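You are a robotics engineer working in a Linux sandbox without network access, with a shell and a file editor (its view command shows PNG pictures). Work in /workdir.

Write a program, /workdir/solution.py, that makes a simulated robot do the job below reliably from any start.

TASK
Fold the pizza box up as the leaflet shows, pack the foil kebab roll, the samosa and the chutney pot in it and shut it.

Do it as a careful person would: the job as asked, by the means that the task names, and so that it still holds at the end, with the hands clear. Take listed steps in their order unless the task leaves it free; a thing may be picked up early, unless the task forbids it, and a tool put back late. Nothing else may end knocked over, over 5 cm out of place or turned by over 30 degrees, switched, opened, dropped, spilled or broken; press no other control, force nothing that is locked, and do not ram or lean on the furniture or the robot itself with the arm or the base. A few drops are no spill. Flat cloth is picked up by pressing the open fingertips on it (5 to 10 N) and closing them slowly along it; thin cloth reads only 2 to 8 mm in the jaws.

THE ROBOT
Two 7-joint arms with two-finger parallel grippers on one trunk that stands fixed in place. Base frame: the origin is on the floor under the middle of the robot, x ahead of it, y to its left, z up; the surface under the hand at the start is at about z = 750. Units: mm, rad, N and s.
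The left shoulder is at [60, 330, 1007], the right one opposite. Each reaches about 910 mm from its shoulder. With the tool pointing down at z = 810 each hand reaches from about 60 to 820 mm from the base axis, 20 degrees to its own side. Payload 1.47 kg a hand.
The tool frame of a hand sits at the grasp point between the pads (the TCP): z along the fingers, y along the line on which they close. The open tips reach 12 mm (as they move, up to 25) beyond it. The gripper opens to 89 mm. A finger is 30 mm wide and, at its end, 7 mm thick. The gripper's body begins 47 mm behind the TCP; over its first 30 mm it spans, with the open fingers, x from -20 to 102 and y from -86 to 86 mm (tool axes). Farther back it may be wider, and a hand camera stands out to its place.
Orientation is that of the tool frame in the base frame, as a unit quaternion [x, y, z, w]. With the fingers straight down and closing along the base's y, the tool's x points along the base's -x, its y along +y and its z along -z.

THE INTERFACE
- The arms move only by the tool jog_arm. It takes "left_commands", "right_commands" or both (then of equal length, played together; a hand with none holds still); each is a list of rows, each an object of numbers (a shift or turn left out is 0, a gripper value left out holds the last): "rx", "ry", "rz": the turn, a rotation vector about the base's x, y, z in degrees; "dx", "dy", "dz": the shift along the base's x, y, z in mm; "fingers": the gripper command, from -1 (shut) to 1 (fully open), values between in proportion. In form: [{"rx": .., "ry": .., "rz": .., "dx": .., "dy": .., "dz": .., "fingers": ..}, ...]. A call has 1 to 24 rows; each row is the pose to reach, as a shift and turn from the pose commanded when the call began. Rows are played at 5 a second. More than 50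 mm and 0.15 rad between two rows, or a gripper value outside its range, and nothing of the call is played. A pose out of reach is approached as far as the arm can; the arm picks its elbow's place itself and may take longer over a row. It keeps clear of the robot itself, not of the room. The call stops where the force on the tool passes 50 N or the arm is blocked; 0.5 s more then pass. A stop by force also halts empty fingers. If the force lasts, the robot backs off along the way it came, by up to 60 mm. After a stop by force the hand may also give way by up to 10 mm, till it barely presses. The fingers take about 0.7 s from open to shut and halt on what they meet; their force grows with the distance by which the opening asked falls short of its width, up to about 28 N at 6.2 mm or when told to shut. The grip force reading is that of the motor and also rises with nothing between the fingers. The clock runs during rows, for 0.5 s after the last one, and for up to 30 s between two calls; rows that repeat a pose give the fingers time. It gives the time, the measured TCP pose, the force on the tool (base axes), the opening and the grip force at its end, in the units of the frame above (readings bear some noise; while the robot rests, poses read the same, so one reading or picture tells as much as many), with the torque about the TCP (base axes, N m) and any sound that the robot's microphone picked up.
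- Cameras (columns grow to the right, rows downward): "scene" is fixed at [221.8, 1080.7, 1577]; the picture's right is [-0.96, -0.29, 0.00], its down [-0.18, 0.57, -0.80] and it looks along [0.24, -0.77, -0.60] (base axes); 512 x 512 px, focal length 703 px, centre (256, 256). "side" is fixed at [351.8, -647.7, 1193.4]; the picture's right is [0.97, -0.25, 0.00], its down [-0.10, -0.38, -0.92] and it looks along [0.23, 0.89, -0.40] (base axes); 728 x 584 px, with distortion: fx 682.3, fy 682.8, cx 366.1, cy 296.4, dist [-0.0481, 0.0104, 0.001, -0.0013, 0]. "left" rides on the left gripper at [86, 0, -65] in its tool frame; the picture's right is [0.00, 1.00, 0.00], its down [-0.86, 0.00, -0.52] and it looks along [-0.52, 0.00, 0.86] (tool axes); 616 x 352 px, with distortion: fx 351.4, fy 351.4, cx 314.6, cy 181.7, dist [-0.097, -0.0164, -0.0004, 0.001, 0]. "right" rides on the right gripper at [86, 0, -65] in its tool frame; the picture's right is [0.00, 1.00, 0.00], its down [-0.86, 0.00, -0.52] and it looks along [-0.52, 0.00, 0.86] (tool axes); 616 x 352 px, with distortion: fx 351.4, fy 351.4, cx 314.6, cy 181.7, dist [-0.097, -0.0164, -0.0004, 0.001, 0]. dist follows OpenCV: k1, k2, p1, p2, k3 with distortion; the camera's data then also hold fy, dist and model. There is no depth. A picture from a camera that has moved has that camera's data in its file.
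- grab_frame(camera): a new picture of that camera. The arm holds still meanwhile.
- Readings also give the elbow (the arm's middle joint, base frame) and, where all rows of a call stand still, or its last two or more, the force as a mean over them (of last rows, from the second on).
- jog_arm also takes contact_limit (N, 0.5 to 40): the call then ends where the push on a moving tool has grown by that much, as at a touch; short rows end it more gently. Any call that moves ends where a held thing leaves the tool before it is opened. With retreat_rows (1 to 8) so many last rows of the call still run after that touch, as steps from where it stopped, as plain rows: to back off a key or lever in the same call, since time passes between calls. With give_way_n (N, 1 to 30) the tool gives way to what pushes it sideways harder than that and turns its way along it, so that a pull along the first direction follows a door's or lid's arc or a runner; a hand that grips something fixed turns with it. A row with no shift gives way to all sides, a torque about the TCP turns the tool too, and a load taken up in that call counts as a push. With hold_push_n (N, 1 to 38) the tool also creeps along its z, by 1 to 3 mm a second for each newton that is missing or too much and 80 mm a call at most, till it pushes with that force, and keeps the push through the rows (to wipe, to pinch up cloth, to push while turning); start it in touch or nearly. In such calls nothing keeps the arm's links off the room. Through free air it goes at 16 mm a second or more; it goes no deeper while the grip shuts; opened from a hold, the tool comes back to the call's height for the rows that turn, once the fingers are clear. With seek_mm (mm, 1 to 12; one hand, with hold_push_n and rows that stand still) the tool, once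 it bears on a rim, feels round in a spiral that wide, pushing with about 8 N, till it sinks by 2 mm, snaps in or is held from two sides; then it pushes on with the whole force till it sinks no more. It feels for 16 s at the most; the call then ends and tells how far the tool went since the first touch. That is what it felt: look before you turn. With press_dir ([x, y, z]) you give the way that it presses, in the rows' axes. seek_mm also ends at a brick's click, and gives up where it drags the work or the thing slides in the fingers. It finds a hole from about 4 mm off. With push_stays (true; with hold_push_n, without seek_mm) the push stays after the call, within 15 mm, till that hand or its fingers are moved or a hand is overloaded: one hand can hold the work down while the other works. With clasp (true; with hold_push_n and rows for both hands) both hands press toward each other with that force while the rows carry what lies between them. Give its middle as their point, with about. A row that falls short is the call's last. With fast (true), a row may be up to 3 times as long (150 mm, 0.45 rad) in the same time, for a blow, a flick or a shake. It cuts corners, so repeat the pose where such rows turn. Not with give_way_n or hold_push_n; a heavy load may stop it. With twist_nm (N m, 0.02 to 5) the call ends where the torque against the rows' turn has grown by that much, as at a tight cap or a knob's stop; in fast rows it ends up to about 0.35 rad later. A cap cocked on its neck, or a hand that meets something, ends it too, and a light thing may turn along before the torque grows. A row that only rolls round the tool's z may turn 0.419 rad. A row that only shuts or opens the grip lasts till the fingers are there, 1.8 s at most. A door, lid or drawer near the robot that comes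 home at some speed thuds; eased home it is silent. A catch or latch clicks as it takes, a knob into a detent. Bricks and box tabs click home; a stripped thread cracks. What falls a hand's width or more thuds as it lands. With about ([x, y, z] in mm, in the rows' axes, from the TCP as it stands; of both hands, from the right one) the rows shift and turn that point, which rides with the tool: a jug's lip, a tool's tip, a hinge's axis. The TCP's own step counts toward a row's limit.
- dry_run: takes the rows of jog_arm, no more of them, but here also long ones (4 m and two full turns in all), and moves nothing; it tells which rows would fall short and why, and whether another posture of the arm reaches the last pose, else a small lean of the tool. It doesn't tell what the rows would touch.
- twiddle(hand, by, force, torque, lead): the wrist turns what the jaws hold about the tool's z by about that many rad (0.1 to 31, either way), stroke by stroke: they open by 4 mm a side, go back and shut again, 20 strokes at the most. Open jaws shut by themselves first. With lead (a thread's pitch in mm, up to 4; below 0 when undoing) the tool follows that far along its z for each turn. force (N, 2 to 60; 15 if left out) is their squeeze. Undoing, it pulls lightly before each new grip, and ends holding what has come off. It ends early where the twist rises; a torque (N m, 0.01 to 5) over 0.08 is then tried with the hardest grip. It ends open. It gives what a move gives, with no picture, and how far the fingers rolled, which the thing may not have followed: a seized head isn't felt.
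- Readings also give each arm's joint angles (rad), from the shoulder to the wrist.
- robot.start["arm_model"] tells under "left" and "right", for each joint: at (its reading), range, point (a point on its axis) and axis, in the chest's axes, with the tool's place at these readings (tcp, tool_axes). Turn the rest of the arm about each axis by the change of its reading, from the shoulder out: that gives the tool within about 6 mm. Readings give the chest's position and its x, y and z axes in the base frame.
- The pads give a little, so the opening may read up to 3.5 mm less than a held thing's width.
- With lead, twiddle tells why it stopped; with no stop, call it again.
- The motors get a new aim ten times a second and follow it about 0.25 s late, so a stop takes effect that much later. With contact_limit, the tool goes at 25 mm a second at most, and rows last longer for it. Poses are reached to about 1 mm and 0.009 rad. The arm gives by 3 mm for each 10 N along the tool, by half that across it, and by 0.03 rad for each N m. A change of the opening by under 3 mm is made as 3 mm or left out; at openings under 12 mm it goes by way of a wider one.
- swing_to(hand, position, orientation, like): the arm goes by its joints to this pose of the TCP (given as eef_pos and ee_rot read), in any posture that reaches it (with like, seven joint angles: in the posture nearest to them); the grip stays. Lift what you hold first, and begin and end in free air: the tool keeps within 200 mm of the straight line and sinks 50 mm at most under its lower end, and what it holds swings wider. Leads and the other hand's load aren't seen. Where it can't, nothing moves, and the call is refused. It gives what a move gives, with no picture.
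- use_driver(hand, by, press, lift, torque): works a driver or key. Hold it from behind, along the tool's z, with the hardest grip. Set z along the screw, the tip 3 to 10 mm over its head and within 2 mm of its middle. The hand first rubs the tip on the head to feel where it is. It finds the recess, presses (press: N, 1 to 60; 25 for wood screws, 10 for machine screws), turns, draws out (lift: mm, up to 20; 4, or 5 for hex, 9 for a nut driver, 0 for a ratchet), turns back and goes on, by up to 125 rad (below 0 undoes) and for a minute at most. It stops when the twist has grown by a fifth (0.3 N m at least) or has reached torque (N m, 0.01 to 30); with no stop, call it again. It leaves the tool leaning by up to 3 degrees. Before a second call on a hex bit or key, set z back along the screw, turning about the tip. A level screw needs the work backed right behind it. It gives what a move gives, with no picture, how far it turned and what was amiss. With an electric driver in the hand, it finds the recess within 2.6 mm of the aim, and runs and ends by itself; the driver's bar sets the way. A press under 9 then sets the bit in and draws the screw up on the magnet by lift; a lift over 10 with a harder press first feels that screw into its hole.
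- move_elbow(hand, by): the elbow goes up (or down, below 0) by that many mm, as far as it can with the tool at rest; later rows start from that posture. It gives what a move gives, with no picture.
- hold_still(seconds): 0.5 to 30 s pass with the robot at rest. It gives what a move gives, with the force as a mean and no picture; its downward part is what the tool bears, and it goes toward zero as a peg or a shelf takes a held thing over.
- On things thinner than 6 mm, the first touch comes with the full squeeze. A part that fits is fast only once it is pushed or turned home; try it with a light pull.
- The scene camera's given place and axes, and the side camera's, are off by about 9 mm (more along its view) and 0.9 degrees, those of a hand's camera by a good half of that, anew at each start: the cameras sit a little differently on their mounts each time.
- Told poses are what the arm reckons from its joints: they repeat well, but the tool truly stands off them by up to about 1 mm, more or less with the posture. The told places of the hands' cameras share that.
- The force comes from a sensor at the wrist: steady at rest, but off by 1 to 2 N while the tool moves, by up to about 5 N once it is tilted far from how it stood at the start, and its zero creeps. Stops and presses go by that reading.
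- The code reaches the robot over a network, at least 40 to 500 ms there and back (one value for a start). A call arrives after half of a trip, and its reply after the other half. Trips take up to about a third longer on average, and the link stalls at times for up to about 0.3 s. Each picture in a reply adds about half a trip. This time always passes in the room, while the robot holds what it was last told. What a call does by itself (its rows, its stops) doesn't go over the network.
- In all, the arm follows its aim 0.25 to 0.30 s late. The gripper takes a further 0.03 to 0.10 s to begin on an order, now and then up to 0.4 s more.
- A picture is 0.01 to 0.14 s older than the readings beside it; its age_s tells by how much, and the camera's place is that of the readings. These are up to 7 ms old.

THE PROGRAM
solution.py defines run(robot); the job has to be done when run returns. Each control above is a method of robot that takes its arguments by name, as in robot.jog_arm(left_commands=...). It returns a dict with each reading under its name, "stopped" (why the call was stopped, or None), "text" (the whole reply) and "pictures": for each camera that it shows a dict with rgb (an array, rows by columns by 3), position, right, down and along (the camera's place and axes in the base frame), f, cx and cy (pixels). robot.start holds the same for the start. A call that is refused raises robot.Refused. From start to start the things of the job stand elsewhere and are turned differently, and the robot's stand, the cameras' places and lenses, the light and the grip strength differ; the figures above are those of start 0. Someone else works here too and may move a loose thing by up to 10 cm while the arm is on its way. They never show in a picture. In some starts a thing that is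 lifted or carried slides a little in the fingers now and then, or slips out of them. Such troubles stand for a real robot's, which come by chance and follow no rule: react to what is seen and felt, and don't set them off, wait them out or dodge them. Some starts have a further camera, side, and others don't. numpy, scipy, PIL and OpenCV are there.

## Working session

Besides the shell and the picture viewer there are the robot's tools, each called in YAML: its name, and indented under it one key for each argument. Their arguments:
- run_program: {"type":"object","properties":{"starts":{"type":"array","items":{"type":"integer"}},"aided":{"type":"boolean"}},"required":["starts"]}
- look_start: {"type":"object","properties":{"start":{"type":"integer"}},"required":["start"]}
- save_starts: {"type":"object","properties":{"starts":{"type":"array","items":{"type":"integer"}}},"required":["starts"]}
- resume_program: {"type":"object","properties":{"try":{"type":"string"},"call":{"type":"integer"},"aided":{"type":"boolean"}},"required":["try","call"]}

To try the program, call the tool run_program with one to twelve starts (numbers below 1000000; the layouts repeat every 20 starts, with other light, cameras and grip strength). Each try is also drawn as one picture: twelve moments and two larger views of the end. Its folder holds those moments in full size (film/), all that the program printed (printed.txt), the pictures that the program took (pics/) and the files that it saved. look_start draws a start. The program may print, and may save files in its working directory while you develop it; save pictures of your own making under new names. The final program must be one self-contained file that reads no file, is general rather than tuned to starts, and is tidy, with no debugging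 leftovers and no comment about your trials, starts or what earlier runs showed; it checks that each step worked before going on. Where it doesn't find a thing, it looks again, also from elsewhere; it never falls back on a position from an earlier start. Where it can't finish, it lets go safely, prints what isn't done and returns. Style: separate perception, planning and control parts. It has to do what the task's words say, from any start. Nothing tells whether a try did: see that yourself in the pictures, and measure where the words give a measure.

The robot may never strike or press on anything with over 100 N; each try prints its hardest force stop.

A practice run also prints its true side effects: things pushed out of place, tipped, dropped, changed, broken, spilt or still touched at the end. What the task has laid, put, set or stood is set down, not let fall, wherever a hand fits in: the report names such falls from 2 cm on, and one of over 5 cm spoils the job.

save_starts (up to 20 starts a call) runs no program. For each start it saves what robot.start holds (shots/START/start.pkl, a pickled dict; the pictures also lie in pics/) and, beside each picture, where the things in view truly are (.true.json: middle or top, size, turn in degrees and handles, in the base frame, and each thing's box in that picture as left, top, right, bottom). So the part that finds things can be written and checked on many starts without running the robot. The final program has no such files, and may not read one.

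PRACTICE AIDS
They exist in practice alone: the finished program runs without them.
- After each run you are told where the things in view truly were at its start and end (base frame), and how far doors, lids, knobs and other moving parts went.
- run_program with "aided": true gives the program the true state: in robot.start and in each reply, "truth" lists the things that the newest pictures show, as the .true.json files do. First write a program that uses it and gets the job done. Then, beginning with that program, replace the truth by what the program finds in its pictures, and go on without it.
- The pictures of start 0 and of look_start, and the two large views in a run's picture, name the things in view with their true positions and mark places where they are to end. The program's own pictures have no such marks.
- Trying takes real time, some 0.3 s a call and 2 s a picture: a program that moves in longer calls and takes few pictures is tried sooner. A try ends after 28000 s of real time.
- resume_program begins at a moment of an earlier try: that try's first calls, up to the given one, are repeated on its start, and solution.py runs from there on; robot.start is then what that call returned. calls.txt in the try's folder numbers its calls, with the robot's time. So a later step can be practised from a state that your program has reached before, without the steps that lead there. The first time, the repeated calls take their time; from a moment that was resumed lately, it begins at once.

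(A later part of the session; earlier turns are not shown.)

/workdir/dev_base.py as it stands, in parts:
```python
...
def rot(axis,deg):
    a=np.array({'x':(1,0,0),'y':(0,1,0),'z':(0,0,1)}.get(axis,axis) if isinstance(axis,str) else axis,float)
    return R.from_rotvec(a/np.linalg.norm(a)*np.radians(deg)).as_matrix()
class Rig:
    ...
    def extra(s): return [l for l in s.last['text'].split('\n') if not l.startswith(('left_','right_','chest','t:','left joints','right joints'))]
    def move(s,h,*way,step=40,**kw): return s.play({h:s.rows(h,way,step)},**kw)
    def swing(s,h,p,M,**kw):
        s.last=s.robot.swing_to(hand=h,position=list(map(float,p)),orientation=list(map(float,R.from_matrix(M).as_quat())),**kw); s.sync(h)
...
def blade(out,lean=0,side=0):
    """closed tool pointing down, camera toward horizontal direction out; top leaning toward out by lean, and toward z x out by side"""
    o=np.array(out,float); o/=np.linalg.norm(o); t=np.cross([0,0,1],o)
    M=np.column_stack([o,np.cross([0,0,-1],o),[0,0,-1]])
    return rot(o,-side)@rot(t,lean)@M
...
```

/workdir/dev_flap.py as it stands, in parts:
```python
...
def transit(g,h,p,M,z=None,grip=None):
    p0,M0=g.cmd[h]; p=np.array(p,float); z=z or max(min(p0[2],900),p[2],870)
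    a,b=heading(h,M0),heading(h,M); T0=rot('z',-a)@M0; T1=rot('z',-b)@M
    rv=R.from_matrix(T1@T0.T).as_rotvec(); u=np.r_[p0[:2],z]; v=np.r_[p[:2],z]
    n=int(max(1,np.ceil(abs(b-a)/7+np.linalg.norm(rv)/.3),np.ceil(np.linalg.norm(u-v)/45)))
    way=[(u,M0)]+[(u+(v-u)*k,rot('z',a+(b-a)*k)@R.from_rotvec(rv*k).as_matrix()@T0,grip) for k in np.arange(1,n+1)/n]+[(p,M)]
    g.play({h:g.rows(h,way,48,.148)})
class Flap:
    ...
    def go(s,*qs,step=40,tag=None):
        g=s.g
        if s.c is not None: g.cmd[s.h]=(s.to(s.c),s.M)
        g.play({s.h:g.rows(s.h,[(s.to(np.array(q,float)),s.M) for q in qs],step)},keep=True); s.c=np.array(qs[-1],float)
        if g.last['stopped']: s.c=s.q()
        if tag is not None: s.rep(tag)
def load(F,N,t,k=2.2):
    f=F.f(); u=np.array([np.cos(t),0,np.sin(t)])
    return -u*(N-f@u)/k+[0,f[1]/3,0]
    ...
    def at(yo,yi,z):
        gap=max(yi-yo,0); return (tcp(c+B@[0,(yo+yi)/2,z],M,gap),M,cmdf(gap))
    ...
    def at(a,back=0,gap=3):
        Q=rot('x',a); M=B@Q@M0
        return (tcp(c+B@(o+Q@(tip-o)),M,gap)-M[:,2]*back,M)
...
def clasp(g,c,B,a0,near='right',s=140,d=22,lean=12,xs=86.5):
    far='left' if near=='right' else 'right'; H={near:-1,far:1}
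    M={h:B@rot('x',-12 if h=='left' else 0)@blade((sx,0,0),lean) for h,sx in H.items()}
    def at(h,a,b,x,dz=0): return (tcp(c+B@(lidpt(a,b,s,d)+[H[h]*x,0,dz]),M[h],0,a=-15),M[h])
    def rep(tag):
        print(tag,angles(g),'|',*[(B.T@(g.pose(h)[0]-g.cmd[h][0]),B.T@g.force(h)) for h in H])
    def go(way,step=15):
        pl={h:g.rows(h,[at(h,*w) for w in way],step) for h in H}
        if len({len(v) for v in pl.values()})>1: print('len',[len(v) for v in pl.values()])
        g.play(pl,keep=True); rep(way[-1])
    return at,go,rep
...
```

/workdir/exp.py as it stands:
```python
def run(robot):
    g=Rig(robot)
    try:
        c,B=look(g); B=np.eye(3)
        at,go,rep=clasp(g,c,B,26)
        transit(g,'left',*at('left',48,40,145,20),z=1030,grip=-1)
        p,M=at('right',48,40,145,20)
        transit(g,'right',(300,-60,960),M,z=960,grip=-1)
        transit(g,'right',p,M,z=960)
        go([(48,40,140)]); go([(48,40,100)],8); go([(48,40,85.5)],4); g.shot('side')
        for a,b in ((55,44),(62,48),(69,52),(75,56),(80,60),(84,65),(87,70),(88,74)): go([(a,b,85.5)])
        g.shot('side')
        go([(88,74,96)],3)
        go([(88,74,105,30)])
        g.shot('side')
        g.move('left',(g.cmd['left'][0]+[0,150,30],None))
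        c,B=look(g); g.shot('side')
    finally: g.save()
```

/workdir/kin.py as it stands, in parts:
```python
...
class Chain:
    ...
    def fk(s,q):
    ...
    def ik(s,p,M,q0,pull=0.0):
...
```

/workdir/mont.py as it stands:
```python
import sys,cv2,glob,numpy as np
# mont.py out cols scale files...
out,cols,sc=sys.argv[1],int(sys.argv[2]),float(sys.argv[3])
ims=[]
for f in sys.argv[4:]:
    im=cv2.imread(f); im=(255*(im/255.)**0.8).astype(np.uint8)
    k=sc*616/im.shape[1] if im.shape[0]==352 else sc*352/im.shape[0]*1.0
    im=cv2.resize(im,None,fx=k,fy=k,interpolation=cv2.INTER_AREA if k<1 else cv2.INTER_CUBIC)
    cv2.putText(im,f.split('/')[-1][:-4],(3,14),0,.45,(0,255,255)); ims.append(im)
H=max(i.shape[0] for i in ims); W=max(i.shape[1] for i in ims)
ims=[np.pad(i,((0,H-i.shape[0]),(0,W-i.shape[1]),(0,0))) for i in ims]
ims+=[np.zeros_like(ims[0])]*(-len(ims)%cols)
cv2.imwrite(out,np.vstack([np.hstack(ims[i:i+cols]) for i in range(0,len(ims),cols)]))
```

View /workdir/v/a.png

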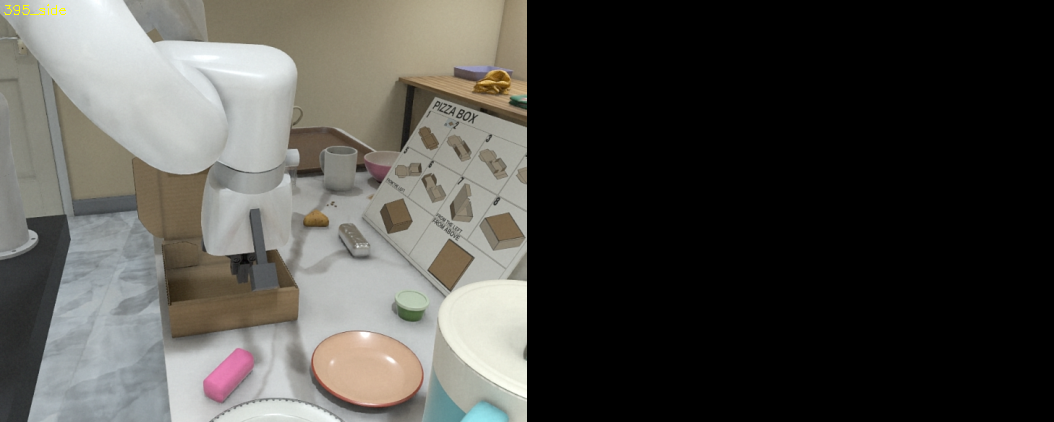

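```bash
cd /workdir && cat > t.py <<'EOF'
import pickle,numpy as np
np.set_printoptions(precision=2,suppress=True,linewidth=170)
from kin import *
s=pickle.load(open('shots/0/start.pkl','rb'))
print([k for k in s])
for h in('left','right'):
    m=s['arm_model'][h]
    for i in range(7): print(h,i+1,m['at'][i],m['range'][i],m['point'][i],m['axis'][i])
    print(m['tcp'],m['tool_axes'],[k for k in m])
C={h:Chain(s['arm_model'][h]) for h in('left','right')}
for run in('044','047'):
    tr=pickle.load(open(f'runs/{run}_start0/trace.pkl','rb'))
    for cmd,kw,r in tr[::3]+tr[-1:]:
        print(run,*[(np.array(r[h+'_eef_pos']).round(0),np.array(r[h+'_joint angles']),np.array(r[h+'_elbow']).round(0)) for h in C])
r=tr[-1][2]
for h in C: print(C[h].fk(r[h+'_joint angles'])[3])
for i in range(20):
    s=pickle.load(open(f'shots/{i}/start.pkl','rb')); print(i,s['left_eef_pos'],s['left_joint angles'],s['right_eef_pos'],s['right_joint angles'],s['chest position'])
EOF
python t.py
```

```text
['stopped', 'text', 't', 'left_eef_pos', 'left_ee_rot', 'left_ft_force', 'left_moment', 'left_finger_gap', 'left_gripper_force', 'left_joint angles', 'left_elbow', 'right_eef_pos', 'right_ee_rot', 'right_ft_force', 'right_moment', 'right_finger_gap', 'right_gripper_force', 'right_joint angles', 'right_elbow', 'chest position', 'chest axes', 'pictures', 'arm_model']
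left 1 1.02224 [-3.05433, 3.05433] [60.0, 330.0, 0.0] [0.0, 0.0, -1.0]
left 2 -0.61296 [-2.02458, 2.05949] [60.0, 330.0, 0.0] [0.8532, 0.5215, 0.0]
left 3 -0.56269 [-3.05433, 3.05433] [-27.9, 473.8, 239.7] [0.3, -0.4908, -0.818]
left 4 2.13157 [-0.05236, 3.15905] [14.9, 457.4, 265.2] [0.4941, 0.8134, -0.3069]
left 5 -0.31137 [-3.05433, 3.05433] [320.2, 296.9, 331.1] [-0.8506, 0.5253, 0.0229]
left 6 1.54758 [-1.65806, 3.10669] [320.2, 296.9, 331.1] [0.5255, 0.8508, -0.0007]
left 7 -2.58867 [-3.05433, 3.05433] [384.9, 256.9, 234.1] [0.0001, 0.0007, 1.0]
[384.8, 256.7, 84.3] [[-1.0, 0.0004, 0.0001], [0.0004, 1.0, -0.0007], [-0.0001, -0.0007, -1.0]] ['at', 'range', 'point', 'axis', 'slides', 'tcp', 'tool_axes']
right 1 1.45176 [-3.05433, 3.05433] [60.0, -330.0, 0.0] [0.0, 0.0, 1.0]
right 2 -0.35168 [-2.02458, 2.05949] [60.0, -330.0, 0.0] [-0.9929, 0.1187, 0.0]
right 3 -0.87895 [-3.05433, 3.05433] [48.0, -430.2, 275.1] [-0.0409, -0.3421, 0.9388]
right 4 2.07258 [-0.05236, 3.15905] [91.9, -403.8, 286.6] [-0.5476, 0.7936, 0.2653]
right 5 -0.27803 [-3.05433, 3.05433] [378.0, -200.8, 269.9] [0.7524, 0.6057, -0.2589]
right 6 1.3083 [-1.65806, 3.10669] [378.0, -200.8, 269.9] [-0.6271, 0.779, 0.0001]
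right 7 -2.46196 [-3.05433, 3.05433] [437.2, -153.1, 173.0] [0.0004, 0.0005, -1.0]
[437.3, -153.1, 23.2] [[-1.0, 0.0019, -0.0004], [0.0019, 1.0, 0.0005], [0.0004, 0.0005, -1.0]] ['at', 'range', 'point', 'axis', 'slides', 'tcp', 'tool_axes']
044 (array([604., 300., 896.]), array([ 2.46, -0.72, -2.15,  1.55, -0.54,  1.42,  0.4 ]), array([ 254.,  430., 1209.])) (array([437.,  64., 873.]), array([ 1.24,  0.33, -0.5 ,  1.97,  0.35,  0.81,  2.11]), array([ 129., -208., 1270.]))
044 (array([604., 300., 896.]), array([ 2.46, -0.72, -2.14,  1.55, -0.54,  1.42,  0.4 ]), array([ 254.,  430., 1209.])) (array([308., 300., 896.]), array([ 1.2 ,  0.75,  0.09,  1.19, -0.29,  1.16, -1.76]), array([ 142., -106., 1185.]))
044 (array([563., 300., 877.]), array([ 2.32, -0.63, -2.07,  1.78, -0.53,  1.29,  0.43]), array([ 225.,  440., 1229.])) (array([348., 302., 877.]), array([ 1.17,  0.83,  0.06,  1.11, -0.26,  1.14, -1.84]), array([ 156.,  -97., 1166.]))
044 (array([562., 208., 953.]), array([ 2.5 , -0.59, -2.01,  1.61, -0.45,  1.47,  0.55]), array([ 235.,  402., 1237.])) (array([349., 209., 953.]), array([ 1.08,  0.42,  0.08,  1.55, -0.26,  1.09, -1.89]), array([ 136., -180., 1253.]))
044 (array([562., 112., 964.]), array([ 2.77, -0.68, -2.06,  1.43, -0.47,  1.54,  0.71]), array([ 267.,  360., 1219.])) (array([350., 113., 964.]), array([ 0.99,  0.12,  0.07,  1.94, -0.23,  0.99, -1.97]), array([ 105., -254., 1291.]))
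044 (array([563.,  35., 924.]), array([ 3.  , -0.81, -2.14,  1.32, -0.52,  1.5 ,  0.82]), array([ 296.,  318., 1188.])) (array([350.,  34., 924.]), array([ 0.93, -0.04,  0.04,  2.26, -0.24,  0.82, -2.03]), array([  82., -297., 1302.]))
044 (array([562.,  -6., 844.]), array([ 3.06, -1.01, -2.1 ,  1.3 , -0.69,  1.42,  0.93]), array([ 325.,  305., 1140.])) (array([350.,  -5., 844.]), array([ 0.88,  0.01,  0.01,  2.46, -0.32,  0.56, -2.  ]), array([  96., -286., 1299.]))
044 (array([585.,  -3., 895.]), array([ 3.05, -1.27, -1.63,  1.06, -1.1 ,  1.77,  1.01]), array([ 344.,  302., 1091.])) (array([326.,  -4., 905.]), array([ 0.92, -0.16,  0.04,  2.44, -0.25,  0.75, -2.02]), array([  62., -324., 1305.]))
047 (array([621., 159., 973.]), array([ 0.74,  0.71, -0.89,  1.23,  0.73,  1.66, -0.11]), array([ 247.,  214., 1207.])) (array([459., -92., 878.]), array([ 1.02,  0.03, -0.59,  2.33,  0.54,  0.7 ,  1.6 ]), array([ 113., -300., 1298.]))
047 (array([621., 159., 971.]), array([ 0.74,  0.71, -0.89,  1.24,  0.72,  1.66, -0.11]), array([ 247.,  213., 1207.])) (array([295.,  90., 959.]), array([ 1.41, -0.01, -0.27,  2.11, -0.24,  0.97, -1.88]), array([  81., -287., 1301.]))
047 (array([621., 159., 971.]), array([ 0.74,  0.71, -0.89,  1.24,  0.72,  1.66, -0.11]), array([ 247.,  213., 1207.])) (array([295.,  90., 959.]), array([ 1.41, -0.01, -0.27,  2.11, -0.24,  0.97, -1.88]), array([  81., -287., 1301.]))
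[[  60.    330.   1007.  ]
 [  60.    330.   1007.  ]
 [ 201.22  200.03 1228.42]
 [ 247.16  212.9  1206.64]
 [ 597.79  203.69 1223.5 ]
 [ 597.79  203.69 1223.5 ]
 [ 651.53  189.22 1113.51]]
[[  60.   -330.   1007.  ]
 [  60.   -330.   1007.  ]
 [  59.33 -334.02 1300.  ]
 [  81.38 -286.38 1300.68]
 [ 221.59   18.06 1195.82]
 [ 221.59   18.06 1195.82]
 [ 264.11   90.05 1105.38]]
0 [384.9, 256.8, 1091.2] [1.023, -0.613, -0.562, 2.131, -0.311, 1.548, -2.588] [437.2, -153.2, 1030.1] [1.452, -0.353, -0.88, 2.073, -0.278, 1.309, -2.463] [-0.0, 0.1, 1007.0]
1 [489.1, 261.5, 1017.5] [0.588, -0.157, -0.401, 2.053, -0.068, 1.236, -2.93] [453.5, -93.5, 1053.4] [0.449, -0.07, 0.091, 1.871, 0.007, 1.34, -2.606] [0.1, -0.0, 1007.0]
2 [422.8, 188.1, 1047.4] [0.679, -0.314, -0.264, 2.117, -0.082, 1.33, -2.693] [427.9, -176.0, 1020.3] [1.433, -0.45, -0.874, 2.15, -0.353, 1.309, -2.435] [0.1, 0.1, 1007.1]
3 [408.2, 217.8, 1039.1] [1.445, -0.67, -0.852, 2.185, -0.49, 1.454, -2.365] [457.9, -67.6, 987.8] [0.504, 0.01, 0.079, 1.969, 0.0, 1.162, -2.557] [0.0, -0.1, 1007.0]
4 [479.1, 235.2, 993.3] [1.597, -0.492, -1.182, 2.103, -0.475, 1.272, -2.531] [427.2, -178.0, 1057.5] [1.457, -0.471, -0.855, 2.053, -0.354, 1.419, -2.428] [-0.2, -0.1, 1006.9]
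5 [409.4, 217.0, 1052.0] [0.649, -0.4, -0.278, 2.173, -0.11, 1.354, -2.723] [588.6, -239.7, 995.8] [-0.922, 0.71, 1.485, 1.66, -0.714, 1.447, -2.499] [0.0, 0.1, 1007.0]
6 [411.0, 212.2, 1040.0] [0.66, -0.387, -0.281, 2.197, -0.108, 1.319, -2.717] [431.6, -166.7, 1028.5] [1.442, -0.412, -0.873, 2.108, -0.323, 1.321, -2.447] [0.0, 0.0, 1007.1]
7 [451.6, 101.6, 1022.4] [0.48, -0.086, 0.047, 1.976, 0.003, 1.25, -2.618] [400.9, -231.6, 1057.6] [1.335, -0.661, -0.771, 2.166, -0.445, 1.492, -2.423] [-0.1, -0.0, 1006.9]
8 [408.7, 216.5, 1080.1] [0.646, -0.394, -0.265, 2.089, -0.101, 1.435, -2.728] [432.1, -166.6, 1072.7] [1.477, -0.421, -0.862, 1.984, -0.319, 1.447, -2.44] [-0.0, 0.2, 1007.0]
9 [428.5, 174.7, 1015.1] [0.681, -0.271, -0.255, 2.175, -0.072, 1.23, -2.683] [441.7, -224.4, 990.7] [1.524, -0.604, -1.04, 2.213, -0.532, 1.304, -2.416] [-0.1, -0.1, 1007.0]
10 [477.1, 234.8, 1012.4] [1.36, -0.339, -1.007, 2.079, -0.298, 1.262, -2.669] [613.6, -238.1, 987.0] [-0.55, 0.424, 0.883, 1.593, -0.339, 1.285, -2.754] [-0.1, 0.1, 1006.8]
11 [381.9, 260.1, 1091.1] [1.035, -0.634, -0.571, 2.138, -0.325, 1.559, -2.58] [385.4, -70.6, 1056.0] [0.675, -0.215, -0.002, 2.012, 0.0, 1.342, -2.468] [0.1, -0.1, 1007.2]
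12 [368.3, 132.2, 1074.0] [1.068, -0.421, -0.396, 2.107, -0.159, 1.428, -2.417] [458.8, -236.6, 1011.1] [1.567, -0.604, -1.082, 2.121, -0.538, 1.368, -2.45] [-0.0, 0.1, 1007.0]
13 [407.9, 219.3, 1035.0] [0.653, -0.407, -0.288, 2.225, -0.117, 1.307, -2.724] [486.4, -220.6, 987.8] [1.751, -0.557, -1.271, 2.072, -0.553, 1.297, -2.445] [-0.0, -0.2, 1007.0]
14 [458.8, 56.9, 982.2] [0.463, 0.038, 0.14, 1.953, -0.005, 1.154, -2.536] [393.8, -243.2, 1091.8] [1.333, -0.693, -0.731, 2.089, -0.443, 1.6, -2.426] [-0.0, 0.1, 1006.9]
15 [423.8, 186.7, 1079.9] [0.67, -0.307, -0.248, 2.021, -0.075, 1.419, -2.695] [379.9, -96.1, 1091.1] [0.871, -0.283, -0.202, 1.97, -0.058, 1.447, -2.457] [-0.1, -0.1, 1006.9]
16 [494.5, 202.8, 986.3] [1.854, -0.539, -1.34, 2.032, -0.548, 1.29, -2.426] [543.9, -257.0, 983.0] [-1.196, 0.452, 1.545, 1.909, -0.475, 1.255, -2.635] [0.1, 0.2, 1006.9]
17 [458.0, 273.7, 1032.1] [0.592, -0.283, -0.4, 2.121, -0.112, 1.285, -2.901] [379.1, -97.0, 1070.6] [0.838, -0.288, -0.178, 2.035, -0.051, 1.393, -2.466] [-0.1, -0.2, 1006.9]
18 [369.7, 128.8, 1089.3] [1.065, -0.401, -0.387, 2.053, -0.148, 1.468, -2.421] [405.1, -222.8, 1089.6] [1.368, -0.616, -0.761, 2.053, -0.41, 1.564, -2.431] [-0.1, -0.0, 1007.0]
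19 [456.8, 277.0, 1031.4] [1.223, -0.473, -0.902, 2.114, -0.375, 1.351, -2.677] [444.6, -126.9, 1006.0] [0.819, -0.147, -0.314, 2.08, -0.047, 1.199, -2.618] [0.1, 0.2, 1006.9]
```

View /workdir/runs/047_start0/film/11_642s.png

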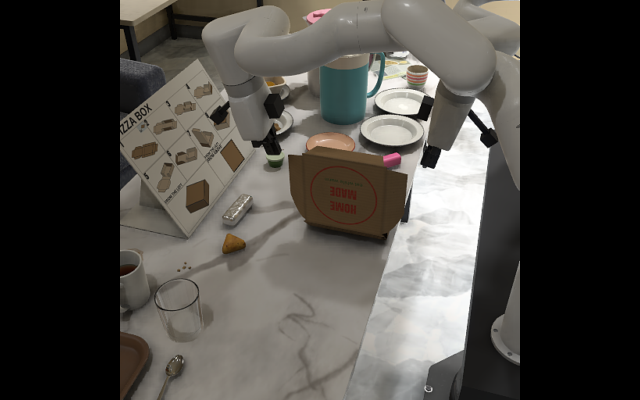

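```bash
cd /workdir
cat > t.py <<'EOF'
import pickle,numpy as np,glob
np.set_printoptions(precision=3,suppress=True,linewidth=170)
from kin import *
s=pickle.load(open('shots/0/start.pkl','rb'))
C={h:Chain(s['arm_model'][h]) for h in('left','right')}
A=[];b=[];err=[]
for f in sorted(glob.glob('runs/*/trace.pkl')):
    tr=pickle.load(open(f,'rb'))
    for (c0,k0,r0),(c1,k1,r1) in zip(tr,tr[1:]):
        for h in c1:
            if k1 or r1['stopped']: continue
            q0,q1=np.array(r0[h+'_joint angles']),np.array(r1[h+'_joint angles'])
            if h in c0 and not k0 and not r0['stopped'] and r1['t']-r0['t']<4:
                w=lambda r:np.r_[r[h+'_ft_force'],np.array(r[h+'_moment'])*1000]
                e=lambda r,c:np.r_[np.array(r[h+'_eef_pos'])-c[h][0],R.from_matrix(R.from_quat(r[h+'_ee_rot']).as_matrix()@c[h][1].T).as_rotvec()*200]
                J0,J1=C[h].fk(q0)[2],C[h].fk(q1)[2]; S=np.array([1,1,1,200,200,200])[:,None]
                if np.linalg.norm(w(r1)[:3]-w(r0)[:3])>3 and np.linalg.norm(e(r0,c0))<25 and np.linalg.norm(c0[h][0]-c1[h][0])<18:
                    A.append(S*(J1*(J1.T@w(r1))-J0*(J0.T@w(r0)))); b.append(e(r1,c1)-e(r0,c0))
            d=np.linalg.norm(np.array(r1[h+'_eef_pos'])-r0[h+'_eef_pos'])
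            if d>50 and abs(q1-q0).max()>.15 and r1['t']-r0['t']<3.5:
                p0,M0,_,_=C[h].fk(q0); p1,M1,_,_=C[h].fk(q1); rv=R.from_matrix(M1@M0.T).as_rotvec(); q=q0
                for k in np.linspace(0,1,15)[1:]: q,_=C[h].ik(p0+(p1-p0)*k,R.from_rotvec(rv*k).as_matrix()@M0,q)
                err.append((abs(q1-q0).max(),abs(q-q1).max()))
print(np.array(err).T)
A=np.array(A);b=np.array(b);print(A.shape)
w=np.ones(len(A))
for i in range(6):
    c=np.linalg.lstsq((A*w[:,None,None]).reshape(-1,7),(b*w[:,None]).ravel(),rcond=None)[0]; res=A@c-b; n=np.linalg.norm(res,axis=1); w=1/np.sqrt(1+(n/1.5)**2)
print('c rad/Nm',c*1000,'k',1/c/1000); print(np.percentile(n,[25,50,75,90]),np.percentile(np.linalg.norm(b,axis=1),[25,50,75,90]))
for i in range(0,len(A),8): print(b[i],res[i])
EOF
python t.py
```

```text
[[0.5   0.195 0.177 0.383 0.529 0.241 0.409 0.384 0.529 0.779 0.529 0.238 0.454 0.433 0.154 0.384 0.584 0.457 0.434 0.157 0.713 0.534 0.483 1.022 0.728 0.185 0.879
  0.185 0.368 0.207 0.154 0.18  0.36  0.399 0.239 0.171 0.469]
 [0.054 0.074 0.023 0.017 0.002 0.013 0.004 0.018 0.015 0.095 0.015 0.012 0.033 0.036 0.014 0.017 0.054 0.015 0.045 0.015 0.013 0.002 0.029 0.028 0.024 0.011 0.04
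  0.    0.119 0.017 0.019 0.007 0.02  0.031 0.009 0.005 0.031]]
(55, 6, 7)
c rad/Nm [0.001 0.    0.002 0.001 0.005 0.003 0.005] k [1016.51  3588.24   620.798  759.479  206.582  288.958  208.864]
[ 1.278  1.671  2.489 12.77 ] [2.475 3.339 6.973 9.94 ]
[ 0.9   -0.154  0.3    0.398 -0.801 -0.   ] [ 0.906 -0.081  0.778 -0.439 -0.306 -0.015]
[-0.455  3.725  9.196  1.993  0.206  0.345] [  0.031  -6.323 -12.805  -3.389   0.505  -0.379]
[-1.703 -1.035 -0.238 -0.845  0.851 -0.283] [ 0.504 -0.363 -0.613  0.518 -0.041 -0.118]
[-0.354  1.779  0.17   0.801  0.399 -0.   ] [-0.136 -0.39  -0.579 -0.018  0.078  0.349]
[ 6.718  0.25   2.595 -0.411 -3.599 -0.   ] [-1.394  0.532  0.706  0.568  0.342  0.225]
[-0.146  2.6   -0.1    0.565 -0.002  0.849] [ 0.441  0.596  0.709 -0.012 -0.577  0.171]
[-5.    -0.773 -0.3    0.004  2.4   -0.   ] [ 0.871  0.312 -1.028  0.122  0.07   0.11 ]
```

```bash
cd /workdir
sed -n '3,$p' kin.py >> dev_base.py && cat >> dev_base.py <<'EOF'
MODEL={}
def posture(g,h,p,M,j3=.6):
    C=MODEL[h]; s=1 if h=='left' else -1; az=-s*np.arctan2(p[1]-330*s,p[0]-60); best=None
    for j7 in(-2,0,2):
        q=np.array([az-j3,.3,j3,1.6,0,1.3,j7]); W=np.diag([1,1,1,200,200,200.])
        for i in range(80):
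            a,A,J,_=C.fk(q); e=W@np.r_[p-a,R.from_matrix(M@A.T).as_rotvec()]; J=W@J; J[:,2]=0
            d=J.T@np.linalg.solve(J@J.T+100*np.eye(6),e); q=q+d*min(1,.3/max(abs(d).max(),1e-9))
        q[6]=(q[6]+np.pi)%(2*np.pi)-np.pi
        if best is None or np.linalg.norm(e)<best[0]-.1: best=(np.linalg.norm(e),q)
    return best[1]
def hop(g,h,p,M,j3=.6):
    q=posture(g,h,np.array(p,float),M,j3); t=g.last['t']; g.swing(h,p,M,like=list(map(float,q)))
    print('hop',h,list(q.round(2)),g.last[h+'_joint angles'],g.last['t']-t,g.extra())
EOF
python - <<'EOF'
import pickle
s=pickle.load(open('shots/0/start.pkl','rb'))
open('dev_base.py','a').write("MODEL.update({h:Chain(m) for h,m in %r.items()})\n"%s['arm_model'])
s=open('dev_flap.py').read()
s=s.replace("B@rot('x',-12 if h=='left' else 0)@blade((sx,0,0),lean)","B@blade((sx,0,0),lean)")
open('dev_flap.py','w').write(s)
s=open('exp.py').read()
a=s.index("        transit(g,'left'"); b=s.index("        go([(48,40,140)])")
s=s[:a]+"""        g.move('left',(g.cmd['left'][0]+[0,20,70],None))
        hop(g,'left',(620,250,1030),at('left',48,40,145)[1])
        g.move('left',at('left',48,40,145,20))
        p,M=at('right',48,40,145,20)
        g.move('right',(g.cmd['right'][0]+[0,0,70],None))
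        hop(g,'right',(300,-60,960),M)
        print(robot.dry_run(right_commands=[dict(dy=200),dict(dy=400),dict(dy=400,dx=600)]))
        g.move('right',(p,M))
"""+s[b:]
open('exp.py','w').write(s)
EOF
cat dev_base.py dev_flap.py exp.py > solution.py
```

```text
(no output)
```

resume_program:
  try: "046_start0"
  call: 334
  aided: true

```text
start 0: the program ran to its end; ended at 666 s after 29 calls; force stops 0; side effects: none; picture: runs/048_start0/film.png
truly, at the start (base frame, mm): pizza box middle [503.0, 51.0, 751.0], turned 15.0 degrees; foil kebab roll middle [725.0, 146.0, 764.0], turned -95.0 degrees; pizza box inside top [503.0, 52.0, 753.0], turned 15.0 degrees; samosa middle [682.0, 258.0, 764.0], turned 103.0 degrees; chutney pot middle [718.0, -86.0, 764.0], turned -30.0 degrees; toothpick holder middle [429.0, -161.0, 764.0], turned -46.0 degrees; holder cap middle [405.0, -184.0, 764.0], turned -49.0 degrees; pizza box left front ear middle [421.0, -98.0, 751.0], turned to -0.0 degrees (shut 90.0, open 0.0); pizza box inner wall middle [551.0, -126.0, 751.0], turned to -0.0 degrees (shut 90.0, open 0.0); pizza box wall top middle [543.0, -97.0, 751.0], turned to -0.0 degrees (shut 90.0, open 0.0); pizza box front wall middle [535.0, -68.0, 751.0], turned to -0.0 degrees (shut 90.0, open 0.0); curry plate middle [446.0, -317.0, 764.0], turned -50.0 degrees; peach saucer middle [595.0, -195.0, 761.0], turned -90.0 degrees; jug lid middle [632.0, -402.0, 970.0], turned 28.0 degrees; pizza box left side middle [389.0, 20.0, 751.0], turned to 0.0 degrees (shut 90.0, open 0.0); pizza box left lid wing middle [336.0, 259.0, 751.0], turned to 0.0 degrees (shut 90.0, open 0.0)
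truly, at the end (base frame, mm): pizza box middle [431.0, 35.0, 751.0], turned -1.0 degrees; foil kebab roll middle [725.0, 146.0, 764.0], turned -95.0 degrees; pizza box inside top [431.0, 36.0, 753.0], turned -1.0 degrees; samosa middle [682.0, 258.0, 764.0], turned 103.0 degrees; chutney pot middle [718.0, -86.0, 764.0], turned -30.0 degrees; pizza box right lid wing middle [535.0, 154.0, 886.0], turned to 46.7 degrees (shut 90.0, open 0.0); pizza box left side middle [339.0, 37.0, 778.0], turned to 89.2 degrees (shut 90.0, open 0.0); pizza box wall top middle [428.0, -59.0, 805.0], turned to 90.5 degrees (shut 90.0, open 0.0); pizza box inner wall middle [428.0, -55.0, 778.0], turned to 88.7 degrees (shut 90.0, open 0.0); pizza box lid middle [434.0, 172.0, 882.0], turned to 39.6 degrees (shut 90.0, open 0.0); pizza box front wall middle [428.0, -62.0, 778.0], turned to 89.5 degrees (shut 90.0, open 0.0); pizza box right back ear middle [495.0, 128.0, 778.0], turned to 86.3 degrees (shut 90.0, open 0.0); pizza box lid flap middle [434.0, 154.0, 971.0], turned to 99.9 degrees (shut 90.0, open 0.0); pizza box left lid wing middle [332.0, 160.0, 886.0], turned to 44.2 degrees (shut 90.0, open 0.0); pizza box left back ear middle [370.0, 131.0, 778.0], turned to 86.3 degrees (shut 90.0, open 0.0); pizza box right side middle [522.0, 32.0, 778.0], turned to 89.3 degrees (shut 90.0, open 0.0)
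truly, parts that move: pizza box left front ear turns from 90 (shut) to 0 (open) degrees: -0 at the start, -0 to -0 on the way, -0 at the end; pizza box inner wall turns from 90 (shut) to 0 (open) degrees: -0 at the start, -0 to 88.7 on the way, 88.7 at the end; pizza box wall top turns from 90 (shut) to 0 (open) degrees: -0 at the start, -0 to 90.5 on the way, 90.5 at the end; pizza box front wall turns from 90 (shut) to 0 (open) degrees: -0 at the start, -0 to 89.5 on the way, 89.5 at the end; pizza box left side turns from 90 (shut) to 0 (open) degrees: 0 at the start, 0 to 89.2 on the way, 89.2 at the end; pizza box left lid wing turns from 90 (shut) to 0 (open) degrees: 0 at the start, 0 to 89.5 on the way, 44.2 at the end; pizza box lid turns from 90 (shut) to 0 (open) degrees: 40 at the start, 38.1 to 48.7 on the way, 39.6 at the end; pizza box lid flap turns from 90 (shut) to 0 (open) degrees: 99.9 at the start, 99.8 to 99.9 on the way, 99.9 at the end
f=100 rbe=86 rlw=93 rs=89 wt=90 | (array([-1. ,  0.1, -0.2]), array([-3.7,  0.2,  0.7])) (array([0.7, 0.2, 0.6]), array([ 4. ,  0. , -0.3]))
(55, 44, 85.5) box [450.0, 37.0, 751.0] -2.0 t0 bw=45 fw=90 lbe=86 llw=84 ls=89 l=43 lf=100 rbe=86 rlw=90 rs=89 wt=90 | (array([-1. ,  0. , -0.3]), array([-2.5,  0.7,  0.8])) (array([0. , 0.2, 0.1]), array([ 3. , -0.4,  0.1]))
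(62, 48, 85.5) box [448.0, 36.0, 752.0] -3.0 t0 bw=50 fw=90 lbe=87 llw=86 ls=89 l=49 lf=100 rbe=87 rlw=88 rs=89 wt=90 | (array([-0.1,  0.5, -0.1]), array([-2.2,  0.4,  1.8])) (array([-0.1, -0.3,  1.2]), array([ 2.9, -0.4, -0.7]))
(69, 52, 85.5) box [431.0, 35.0, 751.0] -1.0 t0 bw=48 fw=90 lbe=86 llw=44 ls=89 l=40 lf=100 rbe=86 rlw=47 rs=89 wt=90 | (array([ 0.4, -0.6, -0.9]), array([ 0. , -0.1,  0. ])) (array([ 0. , -0.5,  0.6]), array([ 0. , -0.4,  0.1]))
(75, 56, 85.5) box [431.0, 35.0, 751.0] -1.0 t0 bw=48 fw=90 lbe=86 llw=44 ls=89 l=40 lf=100 rbe=86 rlw=47 rs=89 wt=90 | (array([-0. ,  0.2, -0.4]), array([0.1, 0.4, 0.5])) (array([0.2, 0.1, 1.1]), array([ 0.6, -0.2,  0. ]))
(80, 60, 85.5) box [431.0, 35.0, 751.0] -1.0 t0 bw=48 fw=90 lbe=86 llw=44 ls=89 l=40 lf=100 rbe=86 rlw=47 rs=89 wt=90 | (array([ 0.1, -0.3, -0.1]), array([0. , 0.5, 0.4])) (array([-0.1,  0.2,  0.4]), array([ 0.5,  0.1, -0.2]))
(84, 65, 85.5) box [431.0, 35.0, 751.0] -1.0 t0 bw=48 fw=90 lbe=86 llw=44 ls=89 l=40 lf=100 rbe=86 rlw=47 rs=89 wt=90 | (array([ 0.2, -0.4, -0.2]), array([0.4, 0.4, 0.7])) (array([-0.5, -0.4, -0. ]), array([ 0.2, -0.1, -0.2]))
(87, 70, 85.5) box [431.0, 35.0, 751.0] -1.0 t0 bw=48 fw=90 lbe=86 llw=44 ls=89 l=40 rbe=86 rlw=47 rs=89 wt=90 | (array([-0.6, -0.3, -1. ]), array([0.1, 0.2, 0.6])) (array([-0.3,  0. ,  0.2]), array([ 0.2, -0.3, -0.1]))
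(88, 74, 85.5) box [431.0, 35.0, 751.0] -1.0 t0 bw=48 fw=90 lbe=86 llw=44 ls=89 l=40 rbe=86 rlw=47 rs=89 wt=90 | (array([-0.1, -0.1,  0. ]), array([0.3, 0.2, 0.4])) (array([-0.3, -0.9,  0.8]), array([ 0.2, -0.4,  0.1]))
(88, 74, 96) box [431.0, 35.0, 751.0] -1.0 t0 bw=48 fw=90 lbe=86 llw=44 ls=89 l=40 rbe=86 rlw=47 rs=89 wt=90 | (array([-0.4, -0.6, -0.4]), array([ 0.4, -0.2,  0.5])) (array([ 0. , -0.3,  0.3]), array([ 0.2, -0.3, -0.1]))
(88, 74, 105, 30) box [431.0, 35.0, 751.0] -1.0 t0 bw=48 fw=90 lbe=86 llw=44 ls=89 l=40 lf=100 rbe=86 rlw=47 rs=89 wt=90 | (array([-0.4, -0.6, -0.4]), array([0.1, 0.4, 0.2])) (array([-0.5, -0.1,  0.5]), array([ 0.2, -0.2,  0.1]))
box [431.0, 35.0, 751.0] -1.0 t0 bw=48 fw=90 lbe=86 llw=44 ls=89 l=40 lf=100 rbe=86 rlw=47 rs=89 wt=90
```

```bash
cd /workdir && head -12 runs/048_start0/printed.txt | cut -c1-1200; python mont.py v/a.png 2 1.2 runs/048_start0/pics/*side.png; tail -1 runs/048_start0/calls.txt
```

```text
box [456.0, 40.0, 751.0] 0.0 t0 fw=90 llw=27 ls=89 l=40 lf=100 rlw=27 rs=89 wt=90
hop left [np.float64(-0.23), np.float64(0.6), np.float64(0.6), np.float64(1.09), np.float64(-0.26), np.float64(1.74), np.float64(0.3)] [-0.241, 0.604, 0.613, 1.091, -0.269, 1.737, 0.298] 4.100000000000023 []
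hop right [np.float64(0.28), np.float64(-0.56), np.float64(0.6), np.float64(2.54), np.float64(0.19), np.float64(0.94), np.float64(-2.42)] [0.321, -0.545, 0.56, 2.538, 0.154, 0.941, -2.386] 5.7000000000000455 []
{'stopped': None, 'text': 'right hand would fall short: row 2, 3 (row 2: the arm would meet the other arm; short by 128.0 mm and 0.0 rad; no clear posture reaches the last pose from here)', 'right hand would fall short': 'row 2, 3 (row 2: the arm would meet the other arm; short by 128.0 mm and 0.0 rad; no clear posture reaches the last pose from here)', 'truth': [{'name': 'pizza box', 'centre': [456.0, 40.0, 751.0], 'size': [183.0, 193.0, 3.0], 'yaw': 0.0, 'tilt': 0, 'foot_top_z': [750.0, 753.0]}, {'name': 'foil kebab roll', 'centre': [725.0, 146.0, 764.0], 'size': [105.0, 36.0, 28.0], 'yaw': -95.0, 'tilt': 0, 'foot_top_z': [750.0, 778.0]}, {'name': 'pizza box inside', 'top': [456.0, 42.0, 753.0], 'size': [156.0, 156.0], 'yaw': 0.0}, {'name': 'samosa', 'centre': [682.0, 258.0, 764.0], 'size': [55.0, 49.0, 29.0], 'yaw': 103.0, 'tilt': 0, 'foot_top_z': [750.0, 779.0]}, {'name': 'chutney pot', 'centre': [718.0, -86.0, 764.0], 'size': [51.0, 51.0, 29.0], 'yaw': -30.0, 'tilt': 0, 'foot_top_z': [750.0, 779.0]}, {'name': 'pizza box right lid wing', 'centre': [563.0, 165.0, 886.0], 'handles': [[577.0, 158.0, 899.0]], 'moves': 'turns', 'axis': [0.0, -0.03, -1.0], 'pivot': [544.0, 174.0, 883
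(48, 40, 140) box [456.0, 40.0, 751.0] 0.0 t0 bw=48 lbe=86 llw=27 ls=89 l=40 lf=100 rbe=86 rlw=27 rs=89 wt=90 | (array([ 0.2,  0.1, -0.1]), array([0.1, 0.4, 0.3])) (array([-0.4, -0.2,  0.6]), array([ 0.4, -0.4,  0.1]))
(48, 40, 100) box [456.0, 40.0, 752.0] 0.0 t0 bw=42 fw=90 lbe=86 llw=71 ls=89 l=38 lf=100 rbe=86 rlw=75 rs=89 wt=90 | (array([-0.9,  0. , -0.2]), array([-2.7,  0.4,  0.9])) (array([ 0. , -0.3,  0.6]), array([ 3.2, -0.3, -0.3]))
(48, 40, 85.5) box [455.0, 40.0, 752.0] -1.0 t0 bw=41 fw=90 lbe=86 llw=89 ls=89 l=38 lf=100 rbe=86 rlw=93 rs=89 wt=90 | (array([-1. ,  0.1, -0.2]), array([-3.7,  0.2,  0.7])) (array([0.7, 0.2, 0.6]), array([ 4. ,  0. , -0.3]))
(55, 44, 85.5) box [450.0, 37.0, 751.0] -2.0 t0 bw=45 fw=90 lbe=86 llw=84 ls=89 l=43 lf=100 rbe=86 rlw=90 rs=89 wt=90 | (array([-1. ,  0. , -0.3]), array([-2.5,  0.7,  0.8])) (array([0. , 0.2, 0.1]), array([ 3. , -0.4,  0.1]))
(62, 48, 85.5) box [448.0, 36.0, 752.0] -3.0 t0 bw=50 fw=90 lbe=87 llw=86 ls=89 l=49 lf=100 rbe=87 rlw=88 rs=89 wt=90 | (array([-0.1,  0.5, -0.1]), array([-2.2,  0.4,  1.8])) (array([-0.1, -0.3,  1.2]), array([ 2.9, -0.4, -0.7]))
(69, 52, 85.5) box [431.0, 35.0, 751.0] -1.0 t0 bw=48 fw=90 lbe=86 llw=44 ls=89 l=40 lf=100 rbe=86 rlw=47 rs=89 wt=90 | (array([ 0.4, -0.6, -0.9]), array([ 0. , -0.1,  0. ])) (array([ 0. , -0.5,  0.6]), array([ 0. , -0.4,  0.1]))
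(75, 56, 85.5) box [431.0, 35.0, 751.0] -1.0 t0 bw=48 fw=90 lbe=86 llw=44 ls=89 l=40 lf=100 rbe=86 rlw=47 rs=89 wt=90 | (array([-0. ,  0.2, -0.4]), array([0.1, 0.4, 0.5])) (array([0.2, 0.1, 1.1]), array([ 0.6, -0.2,  0. ]))
(80, 60, 85.5) box [431.0, 35.0, 751.0] -1.0 t0 bw=48 fw=90 lbe=86 llw=44 ls=89 l=40 lf=100 rbe=86 rlw=47 rs=89 wt=90 | (array([ 0.1, -0.3, -0.1]), array([0. , 0.5, 0.4])) (array([-0.1,  0.2,  0.4]), array([ 0.5,  0.1, -0.2]))
363 665.3 s grab_frame
```

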